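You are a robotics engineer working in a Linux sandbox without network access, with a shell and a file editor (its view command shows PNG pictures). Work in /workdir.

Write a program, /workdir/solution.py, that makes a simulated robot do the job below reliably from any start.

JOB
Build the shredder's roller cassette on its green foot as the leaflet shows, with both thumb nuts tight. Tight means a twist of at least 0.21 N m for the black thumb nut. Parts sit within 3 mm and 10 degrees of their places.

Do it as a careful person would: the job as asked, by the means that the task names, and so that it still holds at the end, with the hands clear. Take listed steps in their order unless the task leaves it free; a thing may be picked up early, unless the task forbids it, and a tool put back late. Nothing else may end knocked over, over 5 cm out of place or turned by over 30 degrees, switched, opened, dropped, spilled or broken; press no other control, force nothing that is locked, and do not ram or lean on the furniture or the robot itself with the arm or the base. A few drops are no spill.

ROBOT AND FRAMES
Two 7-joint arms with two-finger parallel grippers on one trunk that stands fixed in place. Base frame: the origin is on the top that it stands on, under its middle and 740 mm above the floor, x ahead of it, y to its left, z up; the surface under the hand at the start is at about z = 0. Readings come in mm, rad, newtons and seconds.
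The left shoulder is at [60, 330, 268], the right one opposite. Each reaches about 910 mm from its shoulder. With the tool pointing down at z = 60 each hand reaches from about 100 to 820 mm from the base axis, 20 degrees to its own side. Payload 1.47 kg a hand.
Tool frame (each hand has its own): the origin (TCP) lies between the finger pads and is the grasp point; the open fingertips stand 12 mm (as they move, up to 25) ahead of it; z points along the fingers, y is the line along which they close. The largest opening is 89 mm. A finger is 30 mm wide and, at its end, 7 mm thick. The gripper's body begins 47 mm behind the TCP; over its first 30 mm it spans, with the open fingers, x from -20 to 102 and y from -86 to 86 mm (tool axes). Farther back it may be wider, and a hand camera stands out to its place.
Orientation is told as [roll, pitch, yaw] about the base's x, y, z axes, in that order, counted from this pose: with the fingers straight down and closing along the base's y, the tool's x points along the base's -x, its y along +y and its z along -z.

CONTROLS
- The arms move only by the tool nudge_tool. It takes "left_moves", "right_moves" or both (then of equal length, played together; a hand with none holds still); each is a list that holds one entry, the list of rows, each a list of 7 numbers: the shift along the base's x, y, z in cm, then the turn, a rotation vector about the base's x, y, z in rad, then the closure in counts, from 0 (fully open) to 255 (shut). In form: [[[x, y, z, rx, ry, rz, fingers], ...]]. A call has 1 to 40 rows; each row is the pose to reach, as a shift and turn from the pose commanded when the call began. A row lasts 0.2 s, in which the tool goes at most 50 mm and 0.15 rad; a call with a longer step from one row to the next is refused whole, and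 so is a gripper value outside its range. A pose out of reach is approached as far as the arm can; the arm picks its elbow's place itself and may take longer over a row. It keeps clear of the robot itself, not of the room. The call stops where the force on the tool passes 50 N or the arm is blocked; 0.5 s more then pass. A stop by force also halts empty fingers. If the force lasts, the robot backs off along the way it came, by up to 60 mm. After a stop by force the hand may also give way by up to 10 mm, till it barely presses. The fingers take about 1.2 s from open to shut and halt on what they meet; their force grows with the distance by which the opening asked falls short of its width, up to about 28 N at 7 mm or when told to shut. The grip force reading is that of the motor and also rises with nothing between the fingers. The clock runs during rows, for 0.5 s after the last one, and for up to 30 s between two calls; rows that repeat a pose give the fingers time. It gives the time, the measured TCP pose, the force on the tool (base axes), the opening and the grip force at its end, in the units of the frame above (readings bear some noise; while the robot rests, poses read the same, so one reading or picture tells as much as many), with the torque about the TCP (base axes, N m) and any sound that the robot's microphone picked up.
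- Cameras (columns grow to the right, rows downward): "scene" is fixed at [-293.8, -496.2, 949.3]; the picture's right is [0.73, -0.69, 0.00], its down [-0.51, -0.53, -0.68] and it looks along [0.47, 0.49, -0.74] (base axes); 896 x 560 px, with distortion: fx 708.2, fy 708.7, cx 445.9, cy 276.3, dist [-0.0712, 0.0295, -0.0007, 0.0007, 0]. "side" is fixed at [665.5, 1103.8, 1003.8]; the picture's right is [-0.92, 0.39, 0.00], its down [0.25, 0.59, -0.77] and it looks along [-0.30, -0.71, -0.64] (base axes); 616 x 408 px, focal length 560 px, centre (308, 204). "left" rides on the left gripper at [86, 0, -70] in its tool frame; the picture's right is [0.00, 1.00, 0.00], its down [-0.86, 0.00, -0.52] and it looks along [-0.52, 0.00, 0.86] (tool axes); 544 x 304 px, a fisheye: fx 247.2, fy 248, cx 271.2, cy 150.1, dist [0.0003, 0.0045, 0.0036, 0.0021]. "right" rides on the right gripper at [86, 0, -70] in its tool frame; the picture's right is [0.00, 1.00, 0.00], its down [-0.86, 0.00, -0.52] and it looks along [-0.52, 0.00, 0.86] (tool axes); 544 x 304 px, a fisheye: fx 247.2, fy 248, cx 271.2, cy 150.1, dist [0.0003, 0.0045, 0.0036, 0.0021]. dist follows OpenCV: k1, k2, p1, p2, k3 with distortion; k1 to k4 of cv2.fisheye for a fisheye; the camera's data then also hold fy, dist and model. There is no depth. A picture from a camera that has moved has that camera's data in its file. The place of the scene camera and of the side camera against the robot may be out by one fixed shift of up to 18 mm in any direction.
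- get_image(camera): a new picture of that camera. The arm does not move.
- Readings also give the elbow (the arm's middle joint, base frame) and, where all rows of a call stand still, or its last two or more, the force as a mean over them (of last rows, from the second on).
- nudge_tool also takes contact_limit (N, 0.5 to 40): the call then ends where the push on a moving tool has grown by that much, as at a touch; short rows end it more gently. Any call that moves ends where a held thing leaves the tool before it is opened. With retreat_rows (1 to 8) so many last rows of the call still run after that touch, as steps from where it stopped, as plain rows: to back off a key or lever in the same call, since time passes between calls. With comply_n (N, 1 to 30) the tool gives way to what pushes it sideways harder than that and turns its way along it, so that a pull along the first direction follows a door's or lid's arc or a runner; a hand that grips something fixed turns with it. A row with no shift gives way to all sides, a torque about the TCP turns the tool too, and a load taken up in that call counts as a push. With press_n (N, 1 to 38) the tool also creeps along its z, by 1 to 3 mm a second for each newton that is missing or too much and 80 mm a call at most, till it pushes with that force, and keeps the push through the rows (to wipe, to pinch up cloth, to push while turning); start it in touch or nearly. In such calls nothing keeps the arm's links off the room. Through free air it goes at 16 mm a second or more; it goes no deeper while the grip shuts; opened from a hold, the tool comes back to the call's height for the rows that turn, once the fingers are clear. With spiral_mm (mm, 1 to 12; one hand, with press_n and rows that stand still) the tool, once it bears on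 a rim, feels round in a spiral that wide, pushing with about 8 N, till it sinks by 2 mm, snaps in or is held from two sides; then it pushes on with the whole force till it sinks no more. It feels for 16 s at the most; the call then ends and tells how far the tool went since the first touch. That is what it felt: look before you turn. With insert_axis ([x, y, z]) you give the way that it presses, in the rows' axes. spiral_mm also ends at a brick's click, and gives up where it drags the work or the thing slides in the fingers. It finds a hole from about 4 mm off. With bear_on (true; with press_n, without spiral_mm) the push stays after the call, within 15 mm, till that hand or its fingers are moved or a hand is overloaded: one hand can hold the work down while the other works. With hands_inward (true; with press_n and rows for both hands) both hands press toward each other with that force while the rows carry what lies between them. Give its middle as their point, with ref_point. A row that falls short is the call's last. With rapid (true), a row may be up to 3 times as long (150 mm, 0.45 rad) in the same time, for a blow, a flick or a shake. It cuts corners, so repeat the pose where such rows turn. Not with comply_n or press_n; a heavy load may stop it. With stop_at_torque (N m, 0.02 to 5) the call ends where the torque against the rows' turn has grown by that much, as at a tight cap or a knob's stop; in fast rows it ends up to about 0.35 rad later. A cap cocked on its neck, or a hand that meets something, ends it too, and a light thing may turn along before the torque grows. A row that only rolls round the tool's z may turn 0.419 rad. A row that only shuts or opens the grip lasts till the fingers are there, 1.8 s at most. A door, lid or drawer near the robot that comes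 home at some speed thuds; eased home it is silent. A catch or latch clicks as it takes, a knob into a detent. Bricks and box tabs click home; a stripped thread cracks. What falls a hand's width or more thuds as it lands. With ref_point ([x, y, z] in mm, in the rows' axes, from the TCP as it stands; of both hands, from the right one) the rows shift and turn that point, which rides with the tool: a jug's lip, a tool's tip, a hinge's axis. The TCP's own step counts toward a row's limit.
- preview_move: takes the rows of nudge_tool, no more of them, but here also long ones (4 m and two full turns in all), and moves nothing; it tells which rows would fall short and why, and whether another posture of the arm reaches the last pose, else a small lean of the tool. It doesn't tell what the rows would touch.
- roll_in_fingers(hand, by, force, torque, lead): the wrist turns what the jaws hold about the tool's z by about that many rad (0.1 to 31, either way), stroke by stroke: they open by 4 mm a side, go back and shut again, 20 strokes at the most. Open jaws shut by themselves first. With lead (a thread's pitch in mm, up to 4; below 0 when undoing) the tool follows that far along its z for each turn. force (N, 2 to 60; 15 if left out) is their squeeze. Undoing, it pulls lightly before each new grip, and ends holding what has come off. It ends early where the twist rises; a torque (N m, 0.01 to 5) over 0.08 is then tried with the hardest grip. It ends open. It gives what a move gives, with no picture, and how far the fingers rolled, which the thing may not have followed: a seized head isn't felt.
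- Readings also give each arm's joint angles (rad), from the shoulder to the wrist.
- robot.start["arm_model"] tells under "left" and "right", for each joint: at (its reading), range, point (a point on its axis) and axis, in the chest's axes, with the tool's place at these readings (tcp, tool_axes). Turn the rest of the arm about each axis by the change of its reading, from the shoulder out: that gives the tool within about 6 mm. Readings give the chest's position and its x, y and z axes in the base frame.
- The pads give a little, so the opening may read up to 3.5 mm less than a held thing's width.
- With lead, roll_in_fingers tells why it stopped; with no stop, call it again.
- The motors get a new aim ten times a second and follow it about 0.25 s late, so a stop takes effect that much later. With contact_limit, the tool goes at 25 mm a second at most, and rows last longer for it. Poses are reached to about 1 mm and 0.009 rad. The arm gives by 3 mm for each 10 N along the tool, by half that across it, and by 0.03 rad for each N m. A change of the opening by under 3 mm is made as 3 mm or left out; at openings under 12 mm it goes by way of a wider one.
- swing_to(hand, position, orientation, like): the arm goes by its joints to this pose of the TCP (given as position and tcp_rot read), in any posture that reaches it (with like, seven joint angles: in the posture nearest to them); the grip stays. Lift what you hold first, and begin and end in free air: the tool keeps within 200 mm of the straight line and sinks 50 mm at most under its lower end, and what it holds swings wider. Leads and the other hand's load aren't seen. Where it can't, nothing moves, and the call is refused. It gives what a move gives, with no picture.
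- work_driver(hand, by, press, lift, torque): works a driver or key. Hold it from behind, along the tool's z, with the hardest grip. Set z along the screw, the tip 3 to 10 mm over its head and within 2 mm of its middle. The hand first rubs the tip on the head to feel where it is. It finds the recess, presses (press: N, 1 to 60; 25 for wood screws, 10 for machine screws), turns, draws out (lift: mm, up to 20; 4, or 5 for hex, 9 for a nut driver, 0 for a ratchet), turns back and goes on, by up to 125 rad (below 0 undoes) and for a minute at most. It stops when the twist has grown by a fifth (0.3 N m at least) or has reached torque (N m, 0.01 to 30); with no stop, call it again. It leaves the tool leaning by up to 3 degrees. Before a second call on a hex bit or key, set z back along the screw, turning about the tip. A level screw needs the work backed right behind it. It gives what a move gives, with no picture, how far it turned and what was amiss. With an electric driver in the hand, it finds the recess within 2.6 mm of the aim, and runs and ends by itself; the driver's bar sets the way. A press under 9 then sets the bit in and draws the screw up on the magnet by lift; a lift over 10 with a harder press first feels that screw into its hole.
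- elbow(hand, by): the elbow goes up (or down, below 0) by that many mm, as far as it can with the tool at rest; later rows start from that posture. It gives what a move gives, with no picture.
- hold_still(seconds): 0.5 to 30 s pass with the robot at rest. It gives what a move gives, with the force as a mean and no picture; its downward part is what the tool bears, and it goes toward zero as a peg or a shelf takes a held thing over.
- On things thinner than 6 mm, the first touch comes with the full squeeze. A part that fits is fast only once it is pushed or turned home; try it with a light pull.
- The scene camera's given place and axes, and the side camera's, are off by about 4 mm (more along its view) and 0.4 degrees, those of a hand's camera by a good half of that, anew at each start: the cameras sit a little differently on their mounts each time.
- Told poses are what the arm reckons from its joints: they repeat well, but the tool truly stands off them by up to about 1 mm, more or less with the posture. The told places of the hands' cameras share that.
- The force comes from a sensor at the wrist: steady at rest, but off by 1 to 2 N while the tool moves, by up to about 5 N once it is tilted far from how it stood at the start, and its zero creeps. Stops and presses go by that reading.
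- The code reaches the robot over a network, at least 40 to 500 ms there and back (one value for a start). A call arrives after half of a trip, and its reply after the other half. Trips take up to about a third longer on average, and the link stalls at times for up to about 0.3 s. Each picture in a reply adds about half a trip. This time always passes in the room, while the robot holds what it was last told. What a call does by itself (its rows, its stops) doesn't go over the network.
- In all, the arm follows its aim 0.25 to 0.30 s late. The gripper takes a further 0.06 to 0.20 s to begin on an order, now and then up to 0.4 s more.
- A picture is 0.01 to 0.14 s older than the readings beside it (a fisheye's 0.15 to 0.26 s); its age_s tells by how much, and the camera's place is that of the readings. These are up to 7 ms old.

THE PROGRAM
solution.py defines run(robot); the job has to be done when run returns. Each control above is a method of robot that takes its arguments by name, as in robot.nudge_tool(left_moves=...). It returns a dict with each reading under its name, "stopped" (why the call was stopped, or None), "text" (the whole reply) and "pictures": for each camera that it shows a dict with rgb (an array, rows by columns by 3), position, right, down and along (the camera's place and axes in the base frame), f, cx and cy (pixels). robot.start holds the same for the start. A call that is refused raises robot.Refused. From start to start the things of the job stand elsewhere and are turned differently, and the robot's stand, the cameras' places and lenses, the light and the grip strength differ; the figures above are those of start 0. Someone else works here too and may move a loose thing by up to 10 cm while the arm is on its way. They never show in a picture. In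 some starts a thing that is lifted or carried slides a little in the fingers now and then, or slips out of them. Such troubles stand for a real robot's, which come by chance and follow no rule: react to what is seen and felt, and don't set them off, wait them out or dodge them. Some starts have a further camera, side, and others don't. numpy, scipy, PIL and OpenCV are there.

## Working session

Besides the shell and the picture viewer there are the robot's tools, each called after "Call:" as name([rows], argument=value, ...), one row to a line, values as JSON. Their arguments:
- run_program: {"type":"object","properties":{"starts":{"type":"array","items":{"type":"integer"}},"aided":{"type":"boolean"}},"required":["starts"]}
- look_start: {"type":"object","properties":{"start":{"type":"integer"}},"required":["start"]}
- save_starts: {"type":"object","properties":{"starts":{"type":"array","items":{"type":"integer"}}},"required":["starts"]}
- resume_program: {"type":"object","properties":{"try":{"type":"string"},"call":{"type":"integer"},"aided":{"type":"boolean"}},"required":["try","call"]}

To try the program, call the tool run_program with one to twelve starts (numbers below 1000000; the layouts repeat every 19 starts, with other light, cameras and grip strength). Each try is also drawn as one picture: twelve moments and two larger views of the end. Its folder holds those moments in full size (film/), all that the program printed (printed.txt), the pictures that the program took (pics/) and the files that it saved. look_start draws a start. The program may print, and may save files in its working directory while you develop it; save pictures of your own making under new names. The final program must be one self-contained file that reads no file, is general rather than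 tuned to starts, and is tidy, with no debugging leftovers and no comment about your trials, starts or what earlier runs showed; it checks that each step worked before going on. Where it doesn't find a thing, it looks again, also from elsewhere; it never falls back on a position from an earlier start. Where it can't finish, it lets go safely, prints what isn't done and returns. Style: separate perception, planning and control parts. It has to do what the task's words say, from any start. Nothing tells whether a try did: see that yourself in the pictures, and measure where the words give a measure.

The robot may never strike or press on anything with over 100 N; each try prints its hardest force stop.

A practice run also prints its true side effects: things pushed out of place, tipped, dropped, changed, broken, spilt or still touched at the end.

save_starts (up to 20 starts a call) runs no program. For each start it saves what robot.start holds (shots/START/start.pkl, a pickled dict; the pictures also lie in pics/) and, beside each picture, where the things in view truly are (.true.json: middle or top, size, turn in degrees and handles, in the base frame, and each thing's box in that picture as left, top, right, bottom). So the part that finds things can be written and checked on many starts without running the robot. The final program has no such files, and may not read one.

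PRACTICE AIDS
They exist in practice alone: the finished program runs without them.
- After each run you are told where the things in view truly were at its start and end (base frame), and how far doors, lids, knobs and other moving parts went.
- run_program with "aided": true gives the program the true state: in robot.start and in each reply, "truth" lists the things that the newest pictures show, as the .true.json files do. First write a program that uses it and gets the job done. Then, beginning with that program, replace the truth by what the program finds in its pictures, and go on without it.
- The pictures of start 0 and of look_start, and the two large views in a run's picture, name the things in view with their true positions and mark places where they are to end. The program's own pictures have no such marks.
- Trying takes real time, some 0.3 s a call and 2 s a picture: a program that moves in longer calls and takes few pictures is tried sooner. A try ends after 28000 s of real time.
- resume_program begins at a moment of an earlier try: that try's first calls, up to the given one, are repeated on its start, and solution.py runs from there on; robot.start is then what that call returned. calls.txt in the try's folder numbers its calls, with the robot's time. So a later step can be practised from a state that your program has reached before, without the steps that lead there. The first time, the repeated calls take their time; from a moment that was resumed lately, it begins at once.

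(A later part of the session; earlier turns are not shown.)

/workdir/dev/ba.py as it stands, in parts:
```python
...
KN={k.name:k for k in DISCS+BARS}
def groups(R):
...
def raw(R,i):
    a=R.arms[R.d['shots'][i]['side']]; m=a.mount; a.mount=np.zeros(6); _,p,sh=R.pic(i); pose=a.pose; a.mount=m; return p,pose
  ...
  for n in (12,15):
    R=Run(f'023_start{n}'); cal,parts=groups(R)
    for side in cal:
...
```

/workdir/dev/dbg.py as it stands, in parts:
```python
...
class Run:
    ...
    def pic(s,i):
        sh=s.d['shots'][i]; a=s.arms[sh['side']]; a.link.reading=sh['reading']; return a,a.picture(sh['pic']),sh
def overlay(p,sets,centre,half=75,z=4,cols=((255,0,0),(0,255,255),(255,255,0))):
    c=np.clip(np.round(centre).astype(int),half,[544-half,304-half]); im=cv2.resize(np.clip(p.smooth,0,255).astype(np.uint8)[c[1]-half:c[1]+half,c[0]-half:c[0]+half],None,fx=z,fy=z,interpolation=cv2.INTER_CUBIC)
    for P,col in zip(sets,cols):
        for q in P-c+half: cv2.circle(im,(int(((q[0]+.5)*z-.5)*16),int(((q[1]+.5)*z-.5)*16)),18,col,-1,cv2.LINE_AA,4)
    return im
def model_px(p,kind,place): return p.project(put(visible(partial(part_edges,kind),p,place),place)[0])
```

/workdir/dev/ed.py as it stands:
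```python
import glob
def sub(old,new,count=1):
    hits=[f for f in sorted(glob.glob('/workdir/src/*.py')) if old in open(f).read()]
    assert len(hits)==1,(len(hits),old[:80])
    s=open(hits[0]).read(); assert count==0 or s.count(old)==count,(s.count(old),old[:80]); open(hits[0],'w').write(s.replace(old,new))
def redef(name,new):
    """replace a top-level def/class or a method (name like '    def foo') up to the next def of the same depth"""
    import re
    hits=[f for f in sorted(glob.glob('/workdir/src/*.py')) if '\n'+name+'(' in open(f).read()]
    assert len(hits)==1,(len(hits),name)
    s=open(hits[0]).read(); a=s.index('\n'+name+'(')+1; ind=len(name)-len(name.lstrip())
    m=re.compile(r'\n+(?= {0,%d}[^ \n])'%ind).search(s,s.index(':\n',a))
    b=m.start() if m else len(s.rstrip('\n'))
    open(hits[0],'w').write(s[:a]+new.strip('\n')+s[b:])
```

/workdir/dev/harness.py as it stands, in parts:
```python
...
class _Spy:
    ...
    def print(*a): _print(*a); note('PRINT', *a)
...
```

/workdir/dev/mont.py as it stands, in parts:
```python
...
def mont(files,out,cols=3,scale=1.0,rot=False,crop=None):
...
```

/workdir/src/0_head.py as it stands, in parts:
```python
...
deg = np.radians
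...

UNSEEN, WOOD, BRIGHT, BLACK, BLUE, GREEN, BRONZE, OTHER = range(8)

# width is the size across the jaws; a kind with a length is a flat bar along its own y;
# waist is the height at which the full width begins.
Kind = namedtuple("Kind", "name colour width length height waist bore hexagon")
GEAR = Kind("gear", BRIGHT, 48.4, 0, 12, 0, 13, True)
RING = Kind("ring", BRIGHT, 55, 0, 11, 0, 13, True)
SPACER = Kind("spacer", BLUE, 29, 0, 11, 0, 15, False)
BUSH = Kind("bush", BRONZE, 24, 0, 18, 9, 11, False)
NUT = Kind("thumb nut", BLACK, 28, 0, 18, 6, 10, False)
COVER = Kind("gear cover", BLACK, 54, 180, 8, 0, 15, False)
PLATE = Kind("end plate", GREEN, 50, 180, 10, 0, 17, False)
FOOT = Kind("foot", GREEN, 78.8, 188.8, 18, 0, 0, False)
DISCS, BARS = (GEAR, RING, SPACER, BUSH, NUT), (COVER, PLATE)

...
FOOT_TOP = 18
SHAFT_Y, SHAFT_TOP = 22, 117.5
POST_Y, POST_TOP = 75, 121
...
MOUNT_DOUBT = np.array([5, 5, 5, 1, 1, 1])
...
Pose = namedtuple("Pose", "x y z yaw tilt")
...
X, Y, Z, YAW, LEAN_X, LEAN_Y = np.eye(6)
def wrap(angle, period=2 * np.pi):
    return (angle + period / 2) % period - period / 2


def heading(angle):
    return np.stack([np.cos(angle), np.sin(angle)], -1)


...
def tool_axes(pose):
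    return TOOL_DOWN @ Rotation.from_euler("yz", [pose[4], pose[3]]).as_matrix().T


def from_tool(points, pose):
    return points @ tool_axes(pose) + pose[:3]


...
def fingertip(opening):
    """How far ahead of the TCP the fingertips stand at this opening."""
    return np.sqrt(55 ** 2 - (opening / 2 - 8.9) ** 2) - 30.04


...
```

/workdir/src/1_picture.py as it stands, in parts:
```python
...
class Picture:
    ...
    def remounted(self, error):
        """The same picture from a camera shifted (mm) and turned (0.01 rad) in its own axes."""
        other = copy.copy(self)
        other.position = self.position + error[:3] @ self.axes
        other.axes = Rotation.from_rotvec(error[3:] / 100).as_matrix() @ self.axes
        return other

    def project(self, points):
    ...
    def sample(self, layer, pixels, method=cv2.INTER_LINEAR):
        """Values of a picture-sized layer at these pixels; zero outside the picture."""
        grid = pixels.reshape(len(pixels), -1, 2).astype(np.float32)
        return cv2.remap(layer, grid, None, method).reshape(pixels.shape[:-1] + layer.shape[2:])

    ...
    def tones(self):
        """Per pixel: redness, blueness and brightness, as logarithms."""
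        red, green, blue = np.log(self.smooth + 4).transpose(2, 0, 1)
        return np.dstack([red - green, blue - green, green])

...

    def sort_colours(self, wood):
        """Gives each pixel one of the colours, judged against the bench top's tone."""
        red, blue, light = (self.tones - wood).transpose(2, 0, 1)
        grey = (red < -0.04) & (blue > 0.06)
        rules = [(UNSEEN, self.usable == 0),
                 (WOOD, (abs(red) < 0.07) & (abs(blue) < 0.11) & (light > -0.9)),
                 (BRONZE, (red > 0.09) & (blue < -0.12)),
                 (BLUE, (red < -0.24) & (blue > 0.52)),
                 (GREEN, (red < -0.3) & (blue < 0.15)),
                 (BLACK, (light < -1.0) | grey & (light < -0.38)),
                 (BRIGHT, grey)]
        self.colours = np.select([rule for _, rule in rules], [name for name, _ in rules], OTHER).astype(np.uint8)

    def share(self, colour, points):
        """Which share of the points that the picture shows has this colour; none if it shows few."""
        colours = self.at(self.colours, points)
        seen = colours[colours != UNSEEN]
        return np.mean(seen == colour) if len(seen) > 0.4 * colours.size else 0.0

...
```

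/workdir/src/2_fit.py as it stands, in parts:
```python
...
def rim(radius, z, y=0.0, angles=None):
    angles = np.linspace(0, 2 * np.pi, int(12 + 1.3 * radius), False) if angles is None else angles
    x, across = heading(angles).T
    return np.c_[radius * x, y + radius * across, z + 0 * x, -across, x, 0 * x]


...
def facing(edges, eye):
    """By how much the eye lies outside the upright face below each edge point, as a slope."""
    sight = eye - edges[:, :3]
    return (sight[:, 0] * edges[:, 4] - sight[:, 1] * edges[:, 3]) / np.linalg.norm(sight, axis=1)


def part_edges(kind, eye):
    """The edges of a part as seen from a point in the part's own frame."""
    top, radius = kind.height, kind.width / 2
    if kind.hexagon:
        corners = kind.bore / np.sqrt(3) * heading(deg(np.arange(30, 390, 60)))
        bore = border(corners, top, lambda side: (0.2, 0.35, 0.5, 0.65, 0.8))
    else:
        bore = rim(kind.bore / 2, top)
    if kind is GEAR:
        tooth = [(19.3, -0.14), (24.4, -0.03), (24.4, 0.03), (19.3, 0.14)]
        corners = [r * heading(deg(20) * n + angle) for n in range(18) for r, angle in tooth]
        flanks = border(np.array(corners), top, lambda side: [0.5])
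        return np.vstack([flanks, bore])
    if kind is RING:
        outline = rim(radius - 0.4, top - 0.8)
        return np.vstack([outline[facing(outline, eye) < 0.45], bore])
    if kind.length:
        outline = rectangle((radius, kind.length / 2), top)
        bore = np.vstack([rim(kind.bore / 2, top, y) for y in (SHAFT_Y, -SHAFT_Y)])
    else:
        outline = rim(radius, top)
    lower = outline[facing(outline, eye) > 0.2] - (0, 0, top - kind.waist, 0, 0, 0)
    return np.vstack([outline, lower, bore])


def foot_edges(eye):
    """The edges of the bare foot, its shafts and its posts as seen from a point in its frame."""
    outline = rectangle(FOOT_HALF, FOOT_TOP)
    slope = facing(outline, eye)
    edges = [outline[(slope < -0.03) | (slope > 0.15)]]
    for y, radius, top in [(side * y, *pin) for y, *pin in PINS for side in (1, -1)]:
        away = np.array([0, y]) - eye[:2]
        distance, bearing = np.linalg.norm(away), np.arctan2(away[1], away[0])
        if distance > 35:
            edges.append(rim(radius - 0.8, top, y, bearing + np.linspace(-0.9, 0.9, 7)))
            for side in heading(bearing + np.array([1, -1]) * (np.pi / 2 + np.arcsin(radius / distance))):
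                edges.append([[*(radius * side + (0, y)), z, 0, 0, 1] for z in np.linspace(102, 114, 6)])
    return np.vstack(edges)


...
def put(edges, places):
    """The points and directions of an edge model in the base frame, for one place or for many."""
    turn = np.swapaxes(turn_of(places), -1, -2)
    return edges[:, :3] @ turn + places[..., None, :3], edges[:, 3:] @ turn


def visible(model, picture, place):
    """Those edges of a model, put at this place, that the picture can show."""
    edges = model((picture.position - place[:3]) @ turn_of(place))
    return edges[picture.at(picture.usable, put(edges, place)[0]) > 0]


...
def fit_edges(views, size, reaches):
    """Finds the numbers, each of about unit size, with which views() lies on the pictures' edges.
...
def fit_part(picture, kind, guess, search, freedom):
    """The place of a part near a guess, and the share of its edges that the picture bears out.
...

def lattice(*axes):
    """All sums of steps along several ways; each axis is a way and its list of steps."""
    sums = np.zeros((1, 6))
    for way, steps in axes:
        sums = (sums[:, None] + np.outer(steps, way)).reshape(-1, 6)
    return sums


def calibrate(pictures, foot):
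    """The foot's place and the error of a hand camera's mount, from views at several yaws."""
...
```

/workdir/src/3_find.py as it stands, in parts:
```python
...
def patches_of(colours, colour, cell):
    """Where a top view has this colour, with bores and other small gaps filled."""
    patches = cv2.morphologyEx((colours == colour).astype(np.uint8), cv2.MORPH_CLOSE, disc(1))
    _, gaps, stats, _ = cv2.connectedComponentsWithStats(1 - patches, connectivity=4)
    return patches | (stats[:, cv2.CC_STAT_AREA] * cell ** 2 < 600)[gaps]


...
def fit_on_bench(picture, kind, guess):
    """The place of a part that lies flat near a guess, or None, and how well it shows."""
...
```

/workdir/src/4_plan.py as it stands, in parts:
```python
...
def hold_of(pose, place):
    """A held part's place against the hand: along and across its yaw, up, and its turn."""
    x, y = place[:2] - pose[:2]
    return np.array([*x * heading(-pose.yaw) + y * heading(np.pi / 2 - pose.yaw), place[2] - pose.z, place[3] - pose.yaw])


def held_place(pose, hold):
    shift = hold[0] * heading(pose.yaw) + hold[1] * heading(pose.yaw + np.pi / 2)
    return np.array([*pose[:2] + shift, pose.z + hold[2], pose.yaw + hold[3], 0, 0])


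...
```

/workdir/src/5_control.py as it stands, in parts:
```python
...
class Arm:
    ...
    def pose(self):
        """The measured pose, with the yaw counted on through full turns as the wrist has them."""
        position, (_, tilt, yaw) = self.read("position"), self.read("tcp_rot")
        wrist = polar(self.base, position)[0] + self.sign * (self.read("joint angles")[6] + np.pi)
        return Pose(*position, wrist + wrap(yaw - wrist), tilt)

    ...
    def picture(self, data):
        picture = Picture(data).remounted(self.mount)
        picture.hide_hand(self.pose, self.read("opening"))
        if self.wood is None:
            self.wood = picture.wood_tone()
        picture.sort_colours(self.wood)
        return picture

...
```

View /workdir/tmp/a.png

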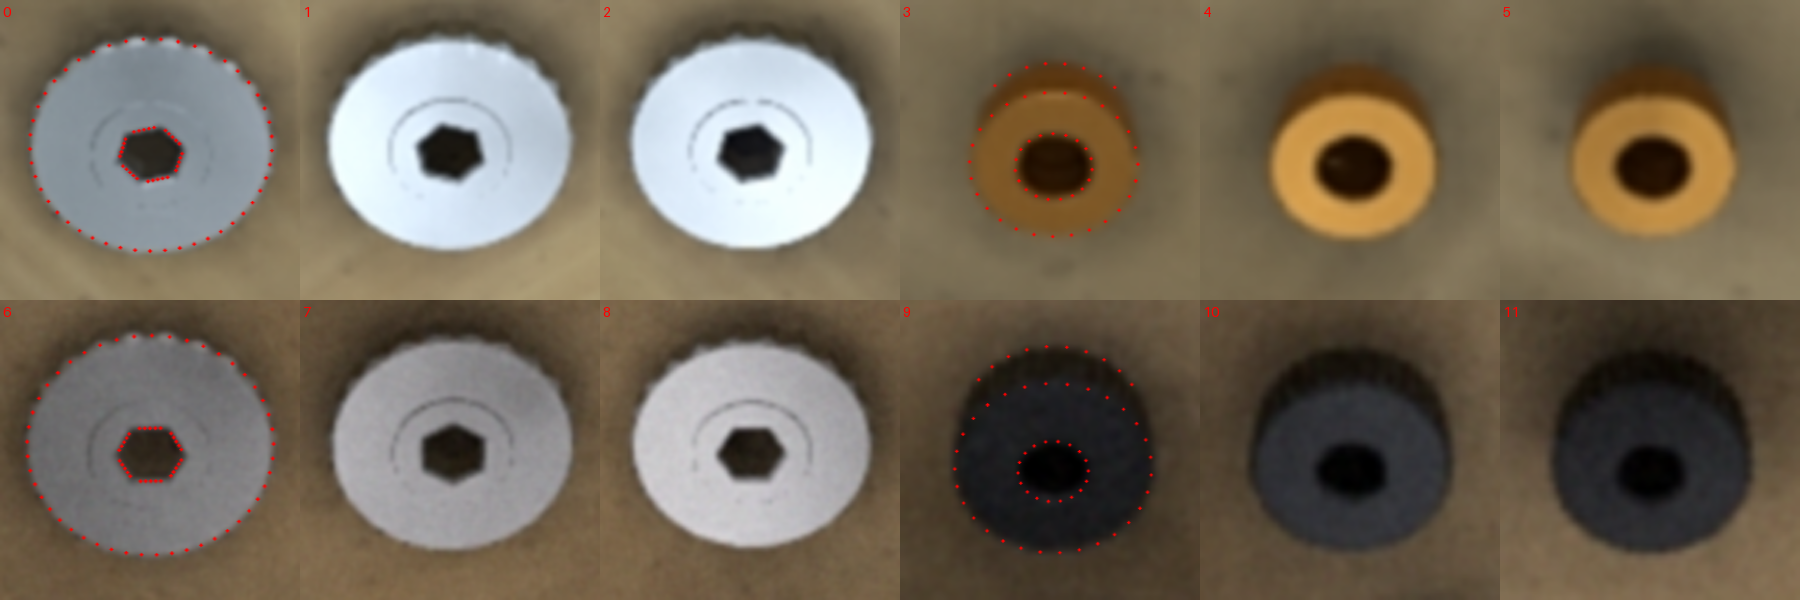

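```bash
cd /workdir/dev && cat > ba2.py <<'EOF'
from ba import *
np.set_printoptions(precision=2,suppress=True,linewidth=200)
names={}; scale=[]
def var(n,s):
    if n not in names: names[n]=len(scale); scale.append(s)
    return names[n]
V=[]
def add(p,mi,m0,place,pi,edges,mods): V.append((p,mi,m0,place,pi,edges,mods))
for n in (12,15):
    R=Run(f'023_start{n}'); cal,parts=groups(R)
    for side in cal:
        raws=[raw(R,i)[0] for i in cal[side]]; f,m0,ag=calibrate(raws,R.arms[side].foot)
        mi=[var((n,side,'m',k),MOUNT_DOUBT[k]) for k in range(6)]; fi=[var((n,side,'f',k),s) for k,s in enumerate((5,5,.05))]
        for p in raws:
            e=visible(foot_edges,p.remounted(m0),f); mods=[]
            def mod(name,mask,d): mods.append((var(name,3),mask[:,None]*d))
            top=e[:,2]==FOOT_TOP; out=np.c_[e[:,4],-e[:,3],0*e[:,0]]
            mod('foot hx',top&(abs(e[:,4])>.9),out); mod('foot hy',top&(abs(e[:,3])>.9),out); mod('foot z',top,np.array([0,0,1.]))
            for nm,y in (('shaft',SHAFT_Y),('post',POST_Y)):
                on=~top&(abs(abs(e[:,1])-y)<8); cap=on&(e[:,5]==0); rad=np.c_[e[:,0],e[:,1]-np.sign(e[:,1])*y,0*e[:,0]]; rad/=np.linalg.norm(rad,axis=1)[:,None]
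                mod(nm+' r',on&~cap,rad); mod(nm+' top',cap,np.array([0,0,1.])); mod(nm+' y',on,np.c_[0*e[:,0],np.sign(e[:,1]),0*e[:,0]])
            add(p,mi,m0,f,fi,e,mods)
        for j,(s,kind,pl,idx) in enumerate(parts):
            if s!=side: continue
            st=np.arange(-9,9.1,1.5); turns=deg(np.arange(-30,30,4)) if kind.hexagon else [0]
            q,_=fit_part(raw(R,idx[0])[0].remounted(m0),kind,pl,lattice((X,st),(Y,st),(YAW,turns)),np.array([5*X,5*Y,.1*YAW]))
            pi=[var((n,j,k),s_) for k,s_ in enumerate((5,5,.3))]
            for i in idx:
                p=raw(R,i)[0]; e=visible(partial(part_edges,kind),p.remounted(m0),q); mods=[]
                def mod(name,mask,d): mods.append((var(kind.name+' '+name,3),mask[:,None]*d))
                out=np.c_[e[:,4],-e[:,3],0*e[:,0]]; bore=np.hypot(e[:,0],abs(e[:,1])-(SHAFT_Y if kind.length else 0))<9.5; low=e[:,2]<kind.height-2
                mod('r',~bore,out); mod('z',~bore&~low,np.array([0,0,1.])); mod('bore r',bore,out); mod('bore z',bore,np.array([0,0,1.]))
                if low.any(): mod('low z',low,np.array([0,0,1.]))
                add(p,mi,m0,q,pi,e,mods)
scale=np.array(scale)
def views(t):
    t=t*scale; o=[]
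    for p,mi,m0,pl,pi,e,mods in V:
        e=e.copy()
        for k,d in mods: e[:,:3]+=t[k]*d
        o.append((p.remounted(m0+t[mi]),*put(e,pl+t[pi]@np.array([X,Y,YAW]))))
    return o
t,ag=fit_edges(views,len(scale),(2.5,2,1.5,1.5)); t*=scale; print(ag)
print('; '.join(f'{k} {t[i]:+.2f}' for k,i in names.items() if isinstance(k,str)))
for n in (12,15):
    for s in ('left','right'): print(n,s,t[[names[n,s,'m',k] for k in range(6)]],t[[names[n,s,'f',k] for k in range(3)]])
EOF
time python3 ba2.py
```

```text
0.8595063257542246
foot hx -0.11; foot hy +0.05; foot z -0.05; shaft r +0.05; shaft top -0.81; shaft y +0.02; post r -0.05; post top -0.49; post y -0.12; ring r -0.46; ring z +0.45; ring bore r +0.23; ring bore z -0.09; spacer r +0.15; spacer z +0.19; spacer bore r -0.07; spacer bore z +0.03; spacer low z +1.05; bush r -0.38; bush z +0.02; bush bore r -0.20; bush bore z -0.02; bush low z -0.33; gear r -0.08; gear z +0.07; gear bore r -0.07; gear bore z -0.23; thumb nut r +0.36; thumb nut z -0.67; thumb nut bore r -0.31; thumb nut bore z -0.19; thumb nut low z +1.53; gear cover r +0.59; gear cover z -2.84; gear cover bore r +0.19; gear cover bore z -1.04; gear cover low z +5.25
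12 left [-0.03 -0.47  0.64  0.1   0.02  0.07] [0.03 0.03 0.  ]
12 right [ 0.04 -0.59  0.59  0.17  0.01 -0.04] [ 0.03  0.01 -0.  ]
15 left [-0.1  -0.48  0.63  0.13 -0.05  0.11] [-0.  0.  0.]
15 right [-0.22 -0.5   0.53  0.13 -0.11  0.08] [0.   0.01 0.  ]
real	0m12.011s
user	0m12.047s
sys	0m0.768s
```

```bash
cd /workdir/dev && cat > v2.py <<'EOF'
from ba import *
R=Run('022_start0'); ims=[]
for i,kind in ((31,COVER),(32,COVER),(82,PLATE),(83,PLATE),(36,RING),(39,SPACER),(25,GEAR),(50,RING)):
    a,p,sh=R.pic(i); t=min(sh['truth'],key=lambda t:np.hypot(*(np.array(a.pose[:2])-t['centre'][:2]))-.1*t['centre'][2])
    q=np.array([*t['centre'][:2],t['centre'][2]-kind.height/2,deg(t['yaw']+(90 if kind.length else 0)),0,0]); print(i,t['name'],t['centre'],t['yaw'],np.round(a.pose,2))
    q[:2]=a.pose[:2] if i not in(31,82) else q[:2]
    px=model_px(p,kind,q)
    if kind.length: ims.append(cv2.resize(overlay(p,[px],(272,152),150,2),(600,600))[:,100:500])
    else: ims.append(cv2.resize(overlay(p,[px],px.mean(0),75,4),(400,400)))
a=np.hstack(ims[:4]); b=np.hstack(ims[4:]); cv2.imwrite('/workdir/tmp/a.png',np.vstack([a,b])[...,::-1])
EOF
python3 v2.py
```

```text
31 black gear cover [328.0, -205.0, 4.0] 63.0 [ 329.2  -205.7    85.1     1.09   -0.  ]
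32 black gear cover [330.0, 0.0, 137.0] 90.0 [329.5    1.1  155.9    1.56  -0.  ]
82 green end plate [555.0, -322.0, 5.0] -67.0 [ 557.5  -326.1    85.5    -4.32   -0.  ]
83 green end plate [331.0, 2.0, 138.0] 90.0 [331.6    1.2  157.5   -1.57   0.  ]
36 ribbed steel ring [330.0, 23.0, 138.0] -33.0 [329.5   23.1  155.2    1.57   0.  ]
39 blue spacer [330.0, -21.0, 139.0] 135.0 [329.8  -20.6  159.2    1.56   0.  ]
25 cream gear [331.0, 22.0, 138.0] -30.0 [329.9   21.9  157.4    1.92   0.  ]
50 ribbed steel ring [330.0, 22.0, 138.0] 29.0 [329.8   23.   155.9    1.57   0.  ]
```

View /workdir/tmp/a.png

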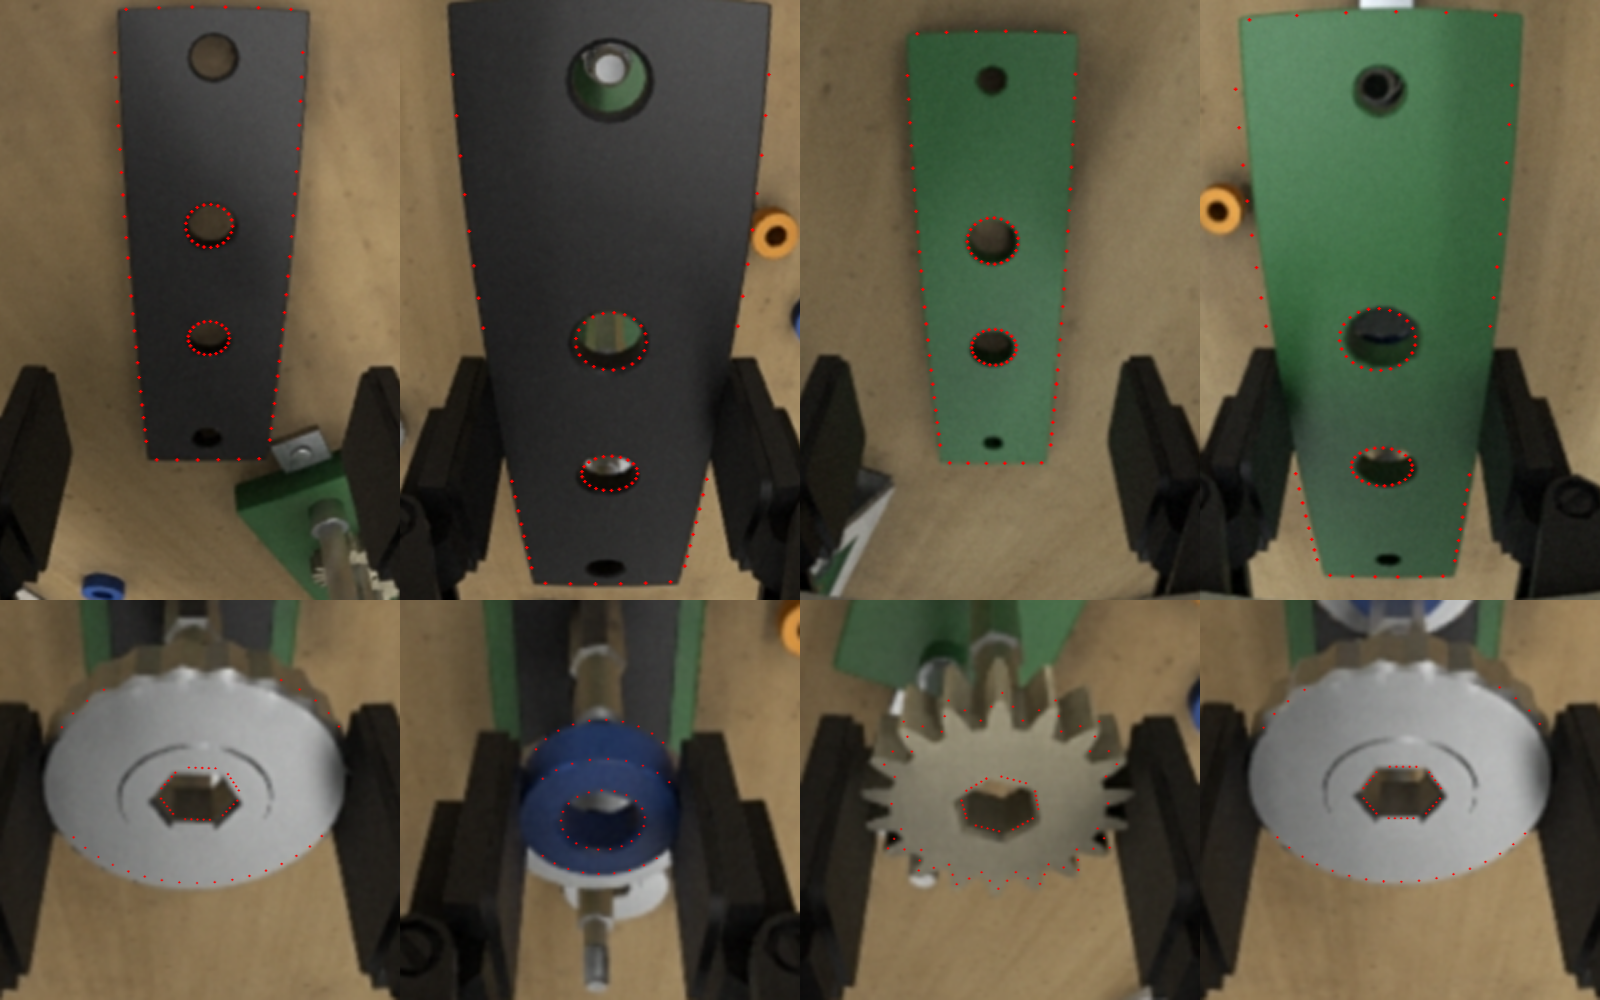

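```bash
cd /workdir/dev && python3 - <<'EOF'
from ed import *
sub("edges.append(rim(radius - 0.8, top, y,","edges.append(rim(radius - 0.8, top - 0.7, y,")
EOF
cat > v3.py <<'EOF'
from ba import *
np.set_printoptions(precision=2,suppress=True,linewidth=200)
def fing(w):
    z=fingertip(w); E=[]
    for s in (1,-1):
        E+=[[x,s*w/2,z,1,0,0] for x in np.linspace(-11,11,8)]
        E+=[[-15,s*w/2,z-h,0,0,1] for h in np.linspace(4,25,8)]
        E+=[[15,s*(w/2+y),z,0,1,0] for y in np.linspace(1.5,5.5,4)]
    return np.array(E)
ims=[]
for nm in ('022_start0','022_start2','022_start4','023_start12','023_start15'):
    R=Run(nm); cal,parts=groups(R)
    for side in cal:
        idx=cal[side][:4]; rs=[raw(R,i) for i in idx]
        f,m,ag=calibrate([r[0] for r in rs],R.arms[side].foot); e=fing(88.7); sg=np.sign(e[:,1])[:,None]
        def views(t):
            pts=e[:,:3]+t[:3]*2+sg*(0,t[3]*2,0)
            return [(p.remounted(m),from_tool(pts,pose),e[:,3:]@tool_axes(pose)) for p,pose in rs]
        t,a=fit_edges(views,4,(5,3,2,1.5)); print(nm,side,f[:2],round(np.degrees(f[3]),2),m,round(ag,2),'finger',t*2,round(a,2))
        if len(ims)<2:
            p,pts,_=views(t)[0]; px=p.project(pts); ims+=[overlay(p,[px],px[:20].mean(0),50,4),overlay(p,[px],px[20:].mean(0),50,4)]
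mont(ims,'/workdir/tmp/a.png',4,1)
EOF
python3 v3.py
```

```text
022_start0 left [329.61   0.78] -0.36 [-2.37  0.36  1.96 -0.2  -0.11 -0.21] 0.89 finger [-1.69 -0.25  0.1   1.12] 0.59
022_start0 right [331.11   0.61] -0.03 [ 3.41  0.79 -3.52  0.   -0.21  0.1 ] 0.87 finger [-0.67  0.96 -0.96  0.63] 0.57
022_start2 left [280.72 100.22] -0.17 [ 0.38 -1.6  -1.53  0.27 -0.5  -0.08] 0.84 finger [-1.   -0.42 -0.26  0.84] 0.76
022_start2 right [280.6  100.57] -0.28 [ 0.23  1.29  0.02 -0.26  0.17  0.07] 0.87 finger [-0.21  0.79 -1.19  0.48] 0.6
022_start4 left [330.26  50.51] -0.01 [-0.43 -0.5  -1.5   0.19 -0.56 -0.54] 0.85 finger [-1.36 -0.43 -0.46  0.83] 0.7
022_start4 right [330.92  50.42] 0.04 [-0.82  1.21 -2.42 -0.13 -0.06  0.03] 0.87 finger [-0.22  0.71 -0.93  0.39] 0.7
023_start12 left [329.79  50.18] -0.07 [-0.34 -0.14 -2.53  0.31 -0.12 -0.07] 0.88 finger [-0.61 -0.19 -1.3   0.48] 0.69
023_start12 right [330.03  50.77] -0.1 [ 1.24  1.59  0.4   0.29 -0.02  0.02] 0.89 finger [-0.55 -0.36 -0.77  0.48] 0.64
023_start15 left [330.54 149.5 ] -0.06 [ 0.61  1.02 -1.78  0.31 -0.06  0.05] 0.84 finger [-1.05  0.14 -0.07  0.78] 0.94
023_start15 right [330.81 149.68] 0.12 [-2.36 -2.35 -2.49  0.31 -0.11 -0.21] 0.82 finger [-1.5   0.52  0.19  1.12] 0.59
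```

View /workdir/tmp/a.png

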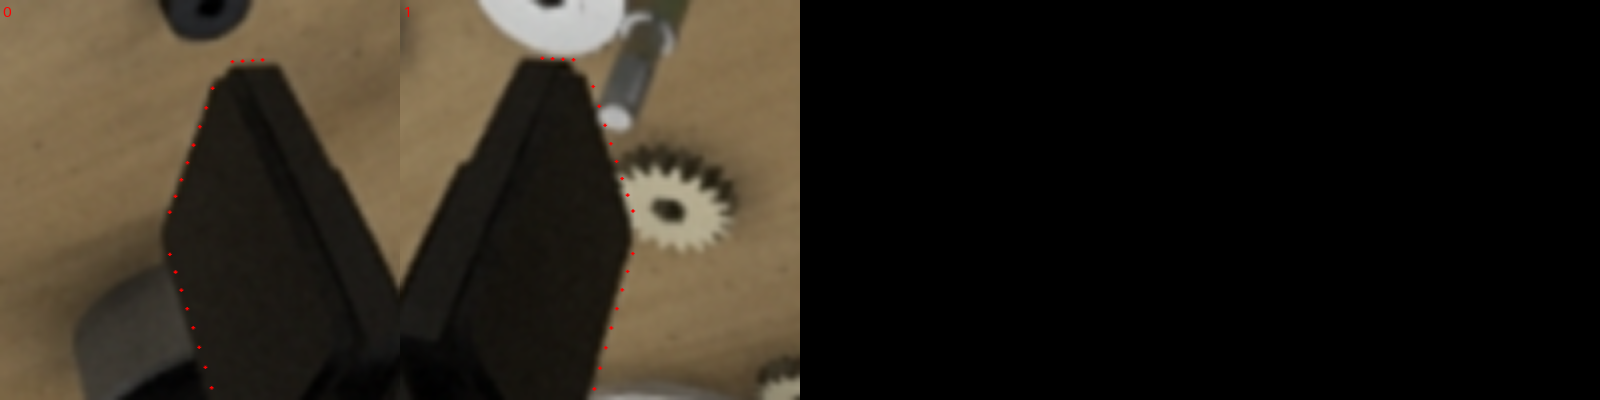

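```bash
cd /workdir && for s in 0 2; do grep -E "^STEP|lowered|in hand|SLID|on pins" runs/022_start$s/log.txt | sed -e 's/ guess.*//' -e 's/  */ /g' | tr '\n' '|' | sed 's/|STEP/\nSTEP/g' | cut -c1-330 | grep lowered; done
```

```text
STEP gear 22 18 118.00| in hand 0.75 [ 1.88 -0.35 0.02 -0.12 -0.2 ]| lowered False 51.10 51.80 [-2.3 -1.8 0.8] [-0.29 -0.09 -0.7 0. 0. ]| on pins 0.80 0.97 [-0.02 0.02 0.75 -0. 0. 0. ]
STEP gear -22 18 157.50| in hand 0.26 [1.31 0.28 0. 4.28 0. ]| SLID 0.71 [ 1.24 -0.63 5.07 -0.28 -0.15]| lowered False 58.27 58.37 [0.1 0.4 0.1] [ 1.18 -0.02 -0.1 0. 0. ]| on pins 0.81 0.97 [-0.12 0.13 0.27 -0. 0. 0. ]
STEP gear cover 0 31 215.60| in hand 0.73 [ 0.62 -0.28 0.03 -0.3 -0.51]| lowered True 94.00 53.40 [-0.2 0.2 -1. ] [ 0.3 -0.19 40.6 -0. 0. ]| on pins 0.62 0.96 [-0.21 -0.11 2.58 0. 0. 0. ]
STEP ring 22 39 260.70| in hand 0.54 [ 1.53 -0.09 0.01 8.68 -0.25]| lowered True 91.60 54.10 [ 0.1 0.1 -1.7] [-0.38 -0.25 37.5 -0. 0. ]| on pins 0.65 1.00 [ 0.01 0.09 52.66 -0. 0. 0. ]
STEP spacer -22 39 293.30| in hand 0.78 [ 0.8 -0.27 0. -0. -0.21]| lowered True 91.40 50.60 [ 0.1 0.1 -0.1] [ 0.03 -0.37 40.8 -0. 0.01]| on pins 0.75 0.88 [ 0.12 -0.03 -1.93 -0. 0. 0. ]
STEP ring -22 50 343.00| in hand 0.69 [ 2.02 -0.29 0.01 8.98 0.11]| SLID 0.78 [ 2.1 -0.34 0.1 3.16 0.67]| lowered True 114.80 53.70 [ 0.7 0.6 -1.5] [-0.04 -0.16 61.1 0.01 0. ]| in hand 0.60 [ 1.17 0.2 0.01 -9.02 -0.29]| lowered True 91.90 53.70 [ 1.2 2.1 -1.1] [ 0.4 0.42 38.2 -0. -0. ]| on pins 0.58 1.00 [ 0.28 -0.09 -1.07 0. 0.
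STEP spacer 22 50 381.70| in hand 0.66 [-0.53 0.36 -0. -0. -0.29]| lowered True 92.40 51.50 [-0.8 -0.3 0. ] [-0.1 -0.01 40.9 -0. -0. ]| on pins 0.80 0.77 [-0.02 0.03 -1.1 -0. 0. 0. ]
STEP ring 22 61 421.80| in hand 0.69 [ 0.65 0.25 0. 5.5 -0.3 ]| lowered True 91.60 62.50 [-0.2 0. -1.6] [-0.15 0.11 29.1 0. 0. ]| on pins 0.66 1.00 [ 0.24 0.02 -0.47 0. 0. 0. ]
STEP spacer -22 61 457.60| in hand 0.30 [-1.32 0.1 -0. -0. -0.03]| SLID 0.87 [-0.23 0.36 -3.46 -0. -0.59]| lowered False 61.64 62.50 [-0.3 0.4 -0.3] [-0.33 -0.63 -0.86 -0.01 -0.01]| on pins 0.77 0.77 [ 0.13 0.06 -0.59 -0. 0. 0. ]
STEP ring -22 72 558.30| in hand 0.55 [ 1.87 0.13 0.02 5.39 -0.27]| lowered True 91.60 73.50 [-0.3 -0.2 -1.2] [-0.06 -0.71 18.1 -0. -0.01]| on pins 0.65 1.00 [ 0.21 0.08 19.94 -0. 0. 0. ]
STEP spacer 22 72 593.60| in hand 0.75 [ 1.4 -0.21 0.01 -0. -0.16]| lowered False 73.20 73.50 [-0.2 -0.1 0.1] [-0.73 0.56 -0.3 0. 0. ]| on pins 0.47 0.65 [-0.04 0. 2.24 -0. 0. 0. ]
STEP ring 22 83 624.60| in hand 0.51 [ 1.12 -0.06 0.01 9.46 -0.18]| lowered True 91.20 84.50 [-0.4 0.1 -1.6] [-0.13 0.14 6.7 0. 0. ]| on pins 0.74 1.00 [ 0.12 -0.06 8.03 0. 0. 0. ]
STEP spacer -22 83 683.50| in hand 0.78 [ 0.81 0.41 0. -0. -0.16]| lowered True 91.50 84.50 [ 0.2 0.6 -0.1] [ 0.32 -0.08 7. 0. 0. ]| on pins 0.68 0.81 [ 0.03 -0.01 1.71 0. 0. 0. ]
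STEP end plate 0 96 736.50| in hand 0.87 [-0.61 1.14 0.04 0.37 -0.32]| lowered True 119.90 97.50 [ 0.3 0.4 -2.6] [ 0.31 0.09 22.4 0. -0. ]| in hand 0.93 [-0.68 0.94 0.04 -0.02 -0.16]| lowered True 119.80 97.50 [ 0.4 0.4 -2.6] [ 0.01 -0.01 22.3 -0.01 0. ]| in hand 0.83 [-0.45 0.69 0.04 0.07 -0.32]| lowered True 119.60 97.50 [ 0.4
STEP gear 22 18 145.90| in hand 0.81 [ 1.64 -0.23 0.02 0.1 -0.21]| lowered False 51.90 52.10 [-0.2 0.2 0.1] [-0.19 -0.22 -0.2 -0. 0. ]| on pins 0.79 1.00 [-0.27 0.08 1.06 0.01 0. 0. ]
STEP gear -22 18 175.60| in hand 0.83 [ 1.21 -0.71 0.01 -0.03 0.01]| lowered False 53.00 52.30 [0.1 0.2 0.1] [-0.56 -0.09 0.7 0. 0. ]| on pins 0.75 0.97 [-0.07 -0.06 0.7 -0.02 0. 0. ]
STEP gear cover 0 31 229.10| in hand 0.79 [ 0.3 0.84 0.01 -0.15 -0.08]| lowered False 53.90 53.60 [-2.7 1.2 1. ] [-0.47 0.24 0.3 -0. 0. ]| on pins 0.66 0.96 [-0.3 0.13 1.83 -0. 0. 0. ]
STEP ring 22 39 265.60| in hand 0.56 [ 1.19 -0.14 0.01 8.87 -0.21]| lowered True 91.80 54.00 [ 0.1 0.7 -1.5] [-0.31 -0.29 37.8 0. 0. ]| on pins 0.58 1.00 [ 0.01 -0.01 52.64 -0. 0. 0. ]
STEP spacer -22 39 304.90| in hand 0.90 [-0.07 -0.34 0. -0. -0.13]| lowered True 91.20 50.10 [ 0.1 0.9 -0.3] [-0.07 -0.54 41.1 -0. -0. ]| on pins 0.66 0.77 [ 0.09 -0.07 -0.44 -0. 0. 0. ]
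STEP ring -22 50 329.80| in hand 0.24 [-1.38 0.04 0. 9.21 -0.21]| SLID 0.62 [ 1.32 -0.16 -7.5 8.74 -0.35]| lowered True 90.30 51.50 [ 0.2 1.1 -1.5] [ 0.2 -0.05 38.8 -0. 0. ]| on pins 0.68 0.97 [ 0.02 -0. -1.57 -0. 0. 0. ]
STEP spacer 22 50 365.80| in hand 0.88 [ 0.59 -0.8 0.01 -0. -0.15]| lowered True 52.90 51.50 [0.1 0.8 0.5] [-0.1 0.85 1.4 0. 0. ]| on pins 0.78 0.77 [ 0.08 -0.01 1.2 -0. 0. 0. ]
STEP ring 22 61 394.60| in hand 0.56 [ 1.33 -0.22 0. 9.31 -0.13]| lowered True 91.50 62.50 [-0.2 0.7 -1.7] [-0.04 -0.24 29. -0. -0. ]| on pins 0.64 1.00 [ 0.13 -0.04 30.98 0. 0. 0. ]
STEP spacer -22 61 424.70| in hand 0.71 [ 1.3 0.7 0. -0. -0.18]| lowered True 91.30 62.50 [-0.2 -0.6 0.4] [ 0.03 0.28 28.8 -0. 0. ]| on pins 0.53 0.38 [-0.06 0.04 -0.24 -0. 0. 0. ]
STEP ring -22 72 458.30| in hand 0.71 [ 0.58 0.14 -0.01 8.89 0.3 ]| lowered False 73.10 73.50 [ 0.8 0.2 -1.8] [ 0.02 0.03 -0.4 -0. -0. ]| on pins 0.61 1.00 [ 0.09 0. -0.66 -0. 0. 0. ]
STEP spacer 22 72 495.50| in hand 0.55 [-1.31 0.64 -0. -0. -0.14]| lowered True 92.80 73.50 [ 0.1 -0.9 0.6] [ 0.11 0.23 19.3 -0. -0. ]| on pins 0.78 0.85 [ 0.08 0.07 -0.95 -0. 0. 0. ]
```

```bash
cd /workdir/dev && grep -h sound ../runs/022_*/log.txt | cut -c1-120 | sort | uniq -c | head -5; grep -h -B3 "left the tool" ../runs/022_start4/log.txt | cut -c1-140 | grep -v PRINT; python3 - <<'EOF'
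from ed import *
sub('''UNSEEN, WOOD, BRIGHT, BLACK, BLUE, GREEN, BRONZE, OTHER = range(8)
''','''# Colours are flags: a middling grey counts both as bright and as black.
UNSEEN, WOOD, BRIGHT, BLACK, BLUE, GREEN, BRONZE, OTHER = 0, 1, 2, 4, 8, 16, 32, 64
''')
sub('''# width is the size across the jaws; a kind with a length is a flat bar along its own y;
# waist is the height at which the full width begins.
Kind = namedtuple("Kind", "name colour width length height waist bore hexagon")
GEAR = Kind("gear", BRIGHT, 48.4, 0, 12, 0, 13, True)
RING = Kind("ring", BRIGHT, 55, 0, 11, 0, 13, True)
SPACER = Kind("spacer", BLUE, 29, 0, 11, 0, 15, False)
BUSH = Kind("bush", BRONZE, 24, 0, 18, 9, 11, False)
NUT = Kind("thumb nut", BLACK, 28, 0, 18, 6, 10, False)
COVER = Kind("gear cover", BLACK, 54, 180, 8, 0, 15, False)
PLATE = Kind("end plate", GREEN, 50, 180, 10, 0, 17, False)
FOOT = Kind("foot", GREEN, 78.8, 188.8, 18, 0, 0, False)
''','''# width is the size across the jaws; a kind with a length is a flat bar along its own y, with
# bores for the shafts and holes for the posts; waist is the height at which the full width begins.
Kind = namedtuple("Kind", "name colour width height bore waist length hole hexagon", defaults=(0, 0, 0, False))
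GEAR = Kind("gear", BRIGHT, 48.4, 12, 12.9, hexagon=True)
RING = Kind("ring", BRIGHT, 55, 11, 13.5, hexagon=True)
SPACER = Kind("spacer", BLUE, 29.3, 11, 14.9)
BUSH = Kind("bush", BRONZE, 23.4, 18, 10.7, waist=9)
NUT = Kind("thumb nut", BLACK, 28.5, 17.7, 9.4, waist=7)
COVER = Kind("gear cover", BLACK, 54, 8, 16, length=180, hole=15)
PLATE = Kind("end plate", GREEN, 50, 10, 16.5, length=180, hole=9.5)
FOOT = Kind("foot", GREEN, 78.8, 18, 0, length=188.8)
''')
redef('    def sort_colours','''
    def sort_colours(self, wood):
        """Gives each pixel its colour, judged against the bench top's tone and its brightness near by."""
        red, blue, light = (self.tones - wood).transpose(2, 0, 1)
        wooden = (abs(red) < 0.07) & (abs(blue) < 0.11) & (light > -0.9) & (self.usable > 0)
        shade = cv2.blur(light * wooden, (71, 71)) / (cv2.blur(wooden.astype(float), (71, 71)) + 0.02)
        grey, lit = (red < -0.04) & (blue > 0.06), light - shade
        rules = [(UNSEEN, self.usable == 0),
                 (WOOD, wooden),
                 (BRONZE, (red > 0.09) & (blue < -0.12)),
                 (BLUE, (red < -0.24) & (blue > 0.52)),
                 (GREEN, (red < -0.3) & (blue < 0.15)),
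                 (BLACK, (lit < -0.9) | grey & (lit < -0.5)),
                 (BLACK | BRIGHT, grey & (lit < -0.15)),
                 (BRIGHT, grey)]
        self.colours = np.select([rule for _, rule in rules], [name for name, _ in rules], OTHER).astype(np.uint8)
''')
sub("return np.mean(seen == colour) if","return np.mean(seen & colour > 0) if")
sub("cv2.morphologyEx((colours == colour).astype(np.uint8), cv2.MORPH_CLOSE","cv2.morphologyEx(np.minimum(colours & colour, 1), cv2.MORPH_CLOSE")
sub('''        outline = rim(radius - 0.4, top - 0.8)
''','''        outline = rim(radius - 0.85, top - 0.35)
''')
sub('''        bore = np.vstack([rim(kind.bore / 2, top, y) for y in (SHAFT_Y, -SHAFT_Y)])
    else:
        outline = rim(radius, top)
    lower = outline[facing(outline, eye) > 0.2] - (0, 0, top - kind.waist, 0, 0, 0)
    return np.vstack([outline, lower, bore])
''','''        bore = np.vstack([rim(size / 2, top, side * y) for size, y in ((kind.bore, SHAFT_Y), (kind.hole, POST_Y))
                          for side in (1, -1)])
    else:
        outline = rim(radius, top)
    near = facing(outline, eye) > 0.15
    lower = outline[near] - (0, 0, top - kind.waist, 0, 0, 0)
    return np.vstack([outline[~near] if kind.colour == BLACK else outline, lower, bore])
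''')
sub('''def lattice(*axes):''','''def hexagon_turn(picture, kind, place):
    """The place with the yaw at which the dark corners of a part's hexagonal bore stand."""
    angles, flats = deg(np.arange(0, 360, 4)), kind.bore / 2
    rims = np.array([put(rim(flats * size, kind.height, angles=angles), place)[0] for size in (1, 1.05, 1.1, 1.15)])
    light = picture.sample(picture.tones[..., 2], picture.project(rims)).mean(0)
    return place + YAW * np.angle(light @ np.exp(6j * angles)) / 6


def lattice(*axes):''')
EOF
cat > v4.py <<'EOF'
from ba import *
np.set_printoptions(precision=2,suppress=True,linewidth=200)
def nums(s): return np.array(list(map(float,re.findall(r'-?\d+\.?\d*',s))))
def cases(nm):
    R=Run(nm); cal,_=groups(R)
    for side in cal:
        a=R.arms[side]; a.foot,a.mount,_=calibrate([raw(R,i)[0] for i in cal[side][:4]],a.foot)
    for l in R.log:
        if l.startswith('STEP'): kind=KN[re.match(r'STEP ([a-z ]+) ',l).group(1)]
        elif l.startswith('    pic'): last=int(l.split()[1])
        elif l.startswith('  closer'): v=nums(l); pl=v[:6]; gp=v[6:11]; hov=last
        elif l.startswith('  grip'): pose=Pose(*gp+nums(l)[2:7]); first=True
        elif l.startswith('  in hand') and first:
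            first=False
            a,p,sh=R.pic(hov); q,ag=fit_on_bench(p,kind,pl)
            if q is None: print('NONE',nm,hov); continue
            def tr(sh,a): return min(sh['truth'],key=lambda t:np.hypot(*(np.array(a.pose[:2])-t['centre'][:2]))-.1*t['centre'][2])
            t0=tr(sh,a); e0=[np.degrees(wrap(x[3]-deg(t0['yaw']),np.pi/3)) for x in (q,hexagon_turn(p,kind,q))]
            hold=hold_of(pose,q); a,p,sh=R.pic(last); yield nm,last,a,p,kind,hold,tr(sh,a),e0,ag
if __name__=='__main__':
  out=[]
  for nm in ('022_start0','022_start2'):
    for nm,i,a,p,kind,hold,t,e0,ag0 in cases(nm):
        g=held_place(a.pose,hold*(1,0,1,1)); yaw=a.pose.yaw; F,S=heading(yaw)@[X,Y],heading(yaw+np.pi/2)@[X,Y]; pitch=heading(yaw+np.pi/2)@[LEAN_X,LEAN_Y]
        q,ag=fit_part(p,kind,g,lattice((F,np.arange(-4,4.1,1)),(Z,np.arange(-9,7.1,1))),np.array([5*F,2*S,5*Z,.1*YAW,.01*pitch]))
        e1=[np.degrees(wrap(x[3]-deg(t['yaw']),np.pi/3)) for x in (g,q,hexagon_turn(p,kind,q))]
        out.append('%-10s %s %2d %-5s ag %.2f %.2f hold side %5.2f  FSZ %s  dz true %.1f'%(kind.name,nm[-1],i,a.side,ag0,ag,hold[1],(q-g)@np.array([F,S,Z]).T,t['centre'][2]-kind.height/2-g[2])+('  bench %s hand %s'%(np.round(e0,1),np.round(e1,1)) if kind.hexagon else ''))
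  print('\n'.join(sorted(out)))
EOF
python3 v4.py
```

```text
      1     sound 290 heard: thud
      1     sound 99 heard: thud
    pic 27 left call 94
  closer [146.33 211.84   0.    -0.31   0.     0.  ] [146.69 210.17  28.51   1.78  -0.44] 64 7.34
  grip 47.9 22.9 [ 0.21 -0.47  0.49  0.01  0.  ]
    stop 99 stopped in row 19 (left hand): the held thing left the tool; the commanded pose is now the measured one
    sound 99 heard: thud
--
    truth cream gear [310.0, 230.0, 6.0] 8.00 0 tcp [308.6 229.2  85.8]
  closer [309.31 230.48   0.     0.14   0.     0.  ] [309.31 230.48  24.29   2.58   0.  ] 64 0.71
  grip 47.9 22.6 [ 0.69  0.32  0.11  0.   -0.  ]
    stop 125 stopped in row 12 (left hand): the held thing left the tool; the commanded pose is now the measured one
end plate  0 83 right ag 0.90 0.92 hold side  0.18  FSZ [-0.87  1.2  -0.15]  dz true 0.0
gear       0 25 left  ag 0.94 0.76 hold side  0.36  FSZ [ 1.54 -0.35 -0.13]  dz true -0.2  bench [-0.5  0.3] hand [-0.1  0.  -0.5]
gear       0 29 left  ag 0.96 0.71 hold side -0.49  FSZ [ 1.28 -0.64  4.47]  dz true 5.1  bench [-0.7 -1.2] hand [-0.4 -0.8  2.1]
gear       2 27 left  ag 0.97 0.81 hold side -0.34  FSZ [ 1.16 -0.24  0.03]  dz true -0.6  bench [ 0.1 -1.1] hand [-0.4  0.  -1.4]
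gear       2 31 left  ag 1.00 0.91 hold side -0.07  FSZ [ 1.09 -0.78 -0.2 ]  dz true 0.3  bench [0.1 0.3] hand [ 0.2 -0.2 -4.7]
gear cover 0 32 left  ag 0.70 0.71 hold side  0.04  FSZ [ 0.23 -0.5   0.54]  dz true 0.7
gear cover 2 34 right ag 0.75 0.72 hold side  0.31  FSZ [ 0.56  0.86 -0.41]  dz true -0.3
ring       0 36 left  ag 1.00 0.76 hold side -0.58  FSZ [ 1.45 -0.72  0.25]  dz true 0.2  bench [ 0.1 -0.4] hand [ 0.3  0.  -2.2]
ring       0 43 left  ag 1.00 0.87 hold side -0.50  FSZ [ 1.55 -0.57  0.07]  dz true -0.3  bench [-0.4 -0.1] hand [-0.5  0.1  0.6]
ring       0 50 left  ag 0.92 0.76 hold side -0.10  FSZ [ 0.41 -0.22 -0.26]  dz true 0.0  bench [-4.3  0.2] hand [-4.3 -3.  -0.3]
ring       0 69 left  ag 1.00 0.76 hold side  0.10  FSZ [ 1.45 -0.54  0.22]  dz true 0.6  bench [ 0.8 -0.2] hand [ 1.2  2.2 -2.2]
ring       0 76 left  ag 1.00 0.78 hold side -0.25  FSZ [ 0.71 -0.34  0.15]  dz true 0.5  bench [0.8 0.3] hand [1.7 2.9 1.8]
ring       2 37 left  ag 1.00 0.85 hold side -0.37  FSZ [ 0.57 -0.58  0.24]  dz true -0.4  bench [ 0.  -0.2] hand [0.4 0.3 0.5]
ring       2 43 left  ag 0.97 0.83 hold side -0.17  FSZ [ 0.81 -0.63 -7.38]  dz true -7.0  bench [-3.9 -0.6] hand [-1.9 -2.   0.3]
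ring       2 49 left  ag 0.99 0.89 hold side -0.14  FSZ [ 0.67 -0.55  0.26]  dz true 0.5  bench [-1.4 -0.5] hand [-1.2 -1.3 -1.2]
ring       2 55 left  ag 0.84 0.87 hold side -0.26  FSZ [ 0.1  -0.34 -0.29]  dz true -0.4  bench [-0.7 -2.5] hand [-0.4 -0.8 -1.2]
spacer     0 39 left  ag 0.98 0.82 hold side -0.08  FSZ [ 0.77 -0.26 -0.58]  dz true 0.7
spacer     0 47 right ag 0.98 0.79 hold side  0.12  FSZ [ 0.21  0.81 -1.1 ]  dz true 0.3
spacer     0 53 right ag 1.00 0.88 hold side  0.14  FSZ [ 0.5   0.43 -4.86]  dz true -3.5
spacer     0 72 left  ag 1.00 0.89 hold side -0.24  FSZ [ 1.3  -0.44 -0.47]  dz true 0.4
spacer     0 80 right ag 1.00 0.87 hold side -0.45  FSZ [ 0.49  0.47 -0.37]  dz true -0.2
spacer     2 40 left  ag 0.94 0.87 hold side -0.18  FSZ [ 0.85 -0.6  -1.26]  dz true 0.3
spacer     2 46 left  ag 0.98 0.85 hold side  0.55  FSZ [ 1.18 -0.92 -0.74]  dz true -0.1
spacer     2 52 right ag 1.00 0.75 hold side  0.38  FSZ [ 2.26  1.12 -1.33]  dz true 0.1
spacer     2 58 right ag 0.98 0.72 hold side  0.02  FSZ [-0.5   1.11 -1.16]  dz true 0.1
```

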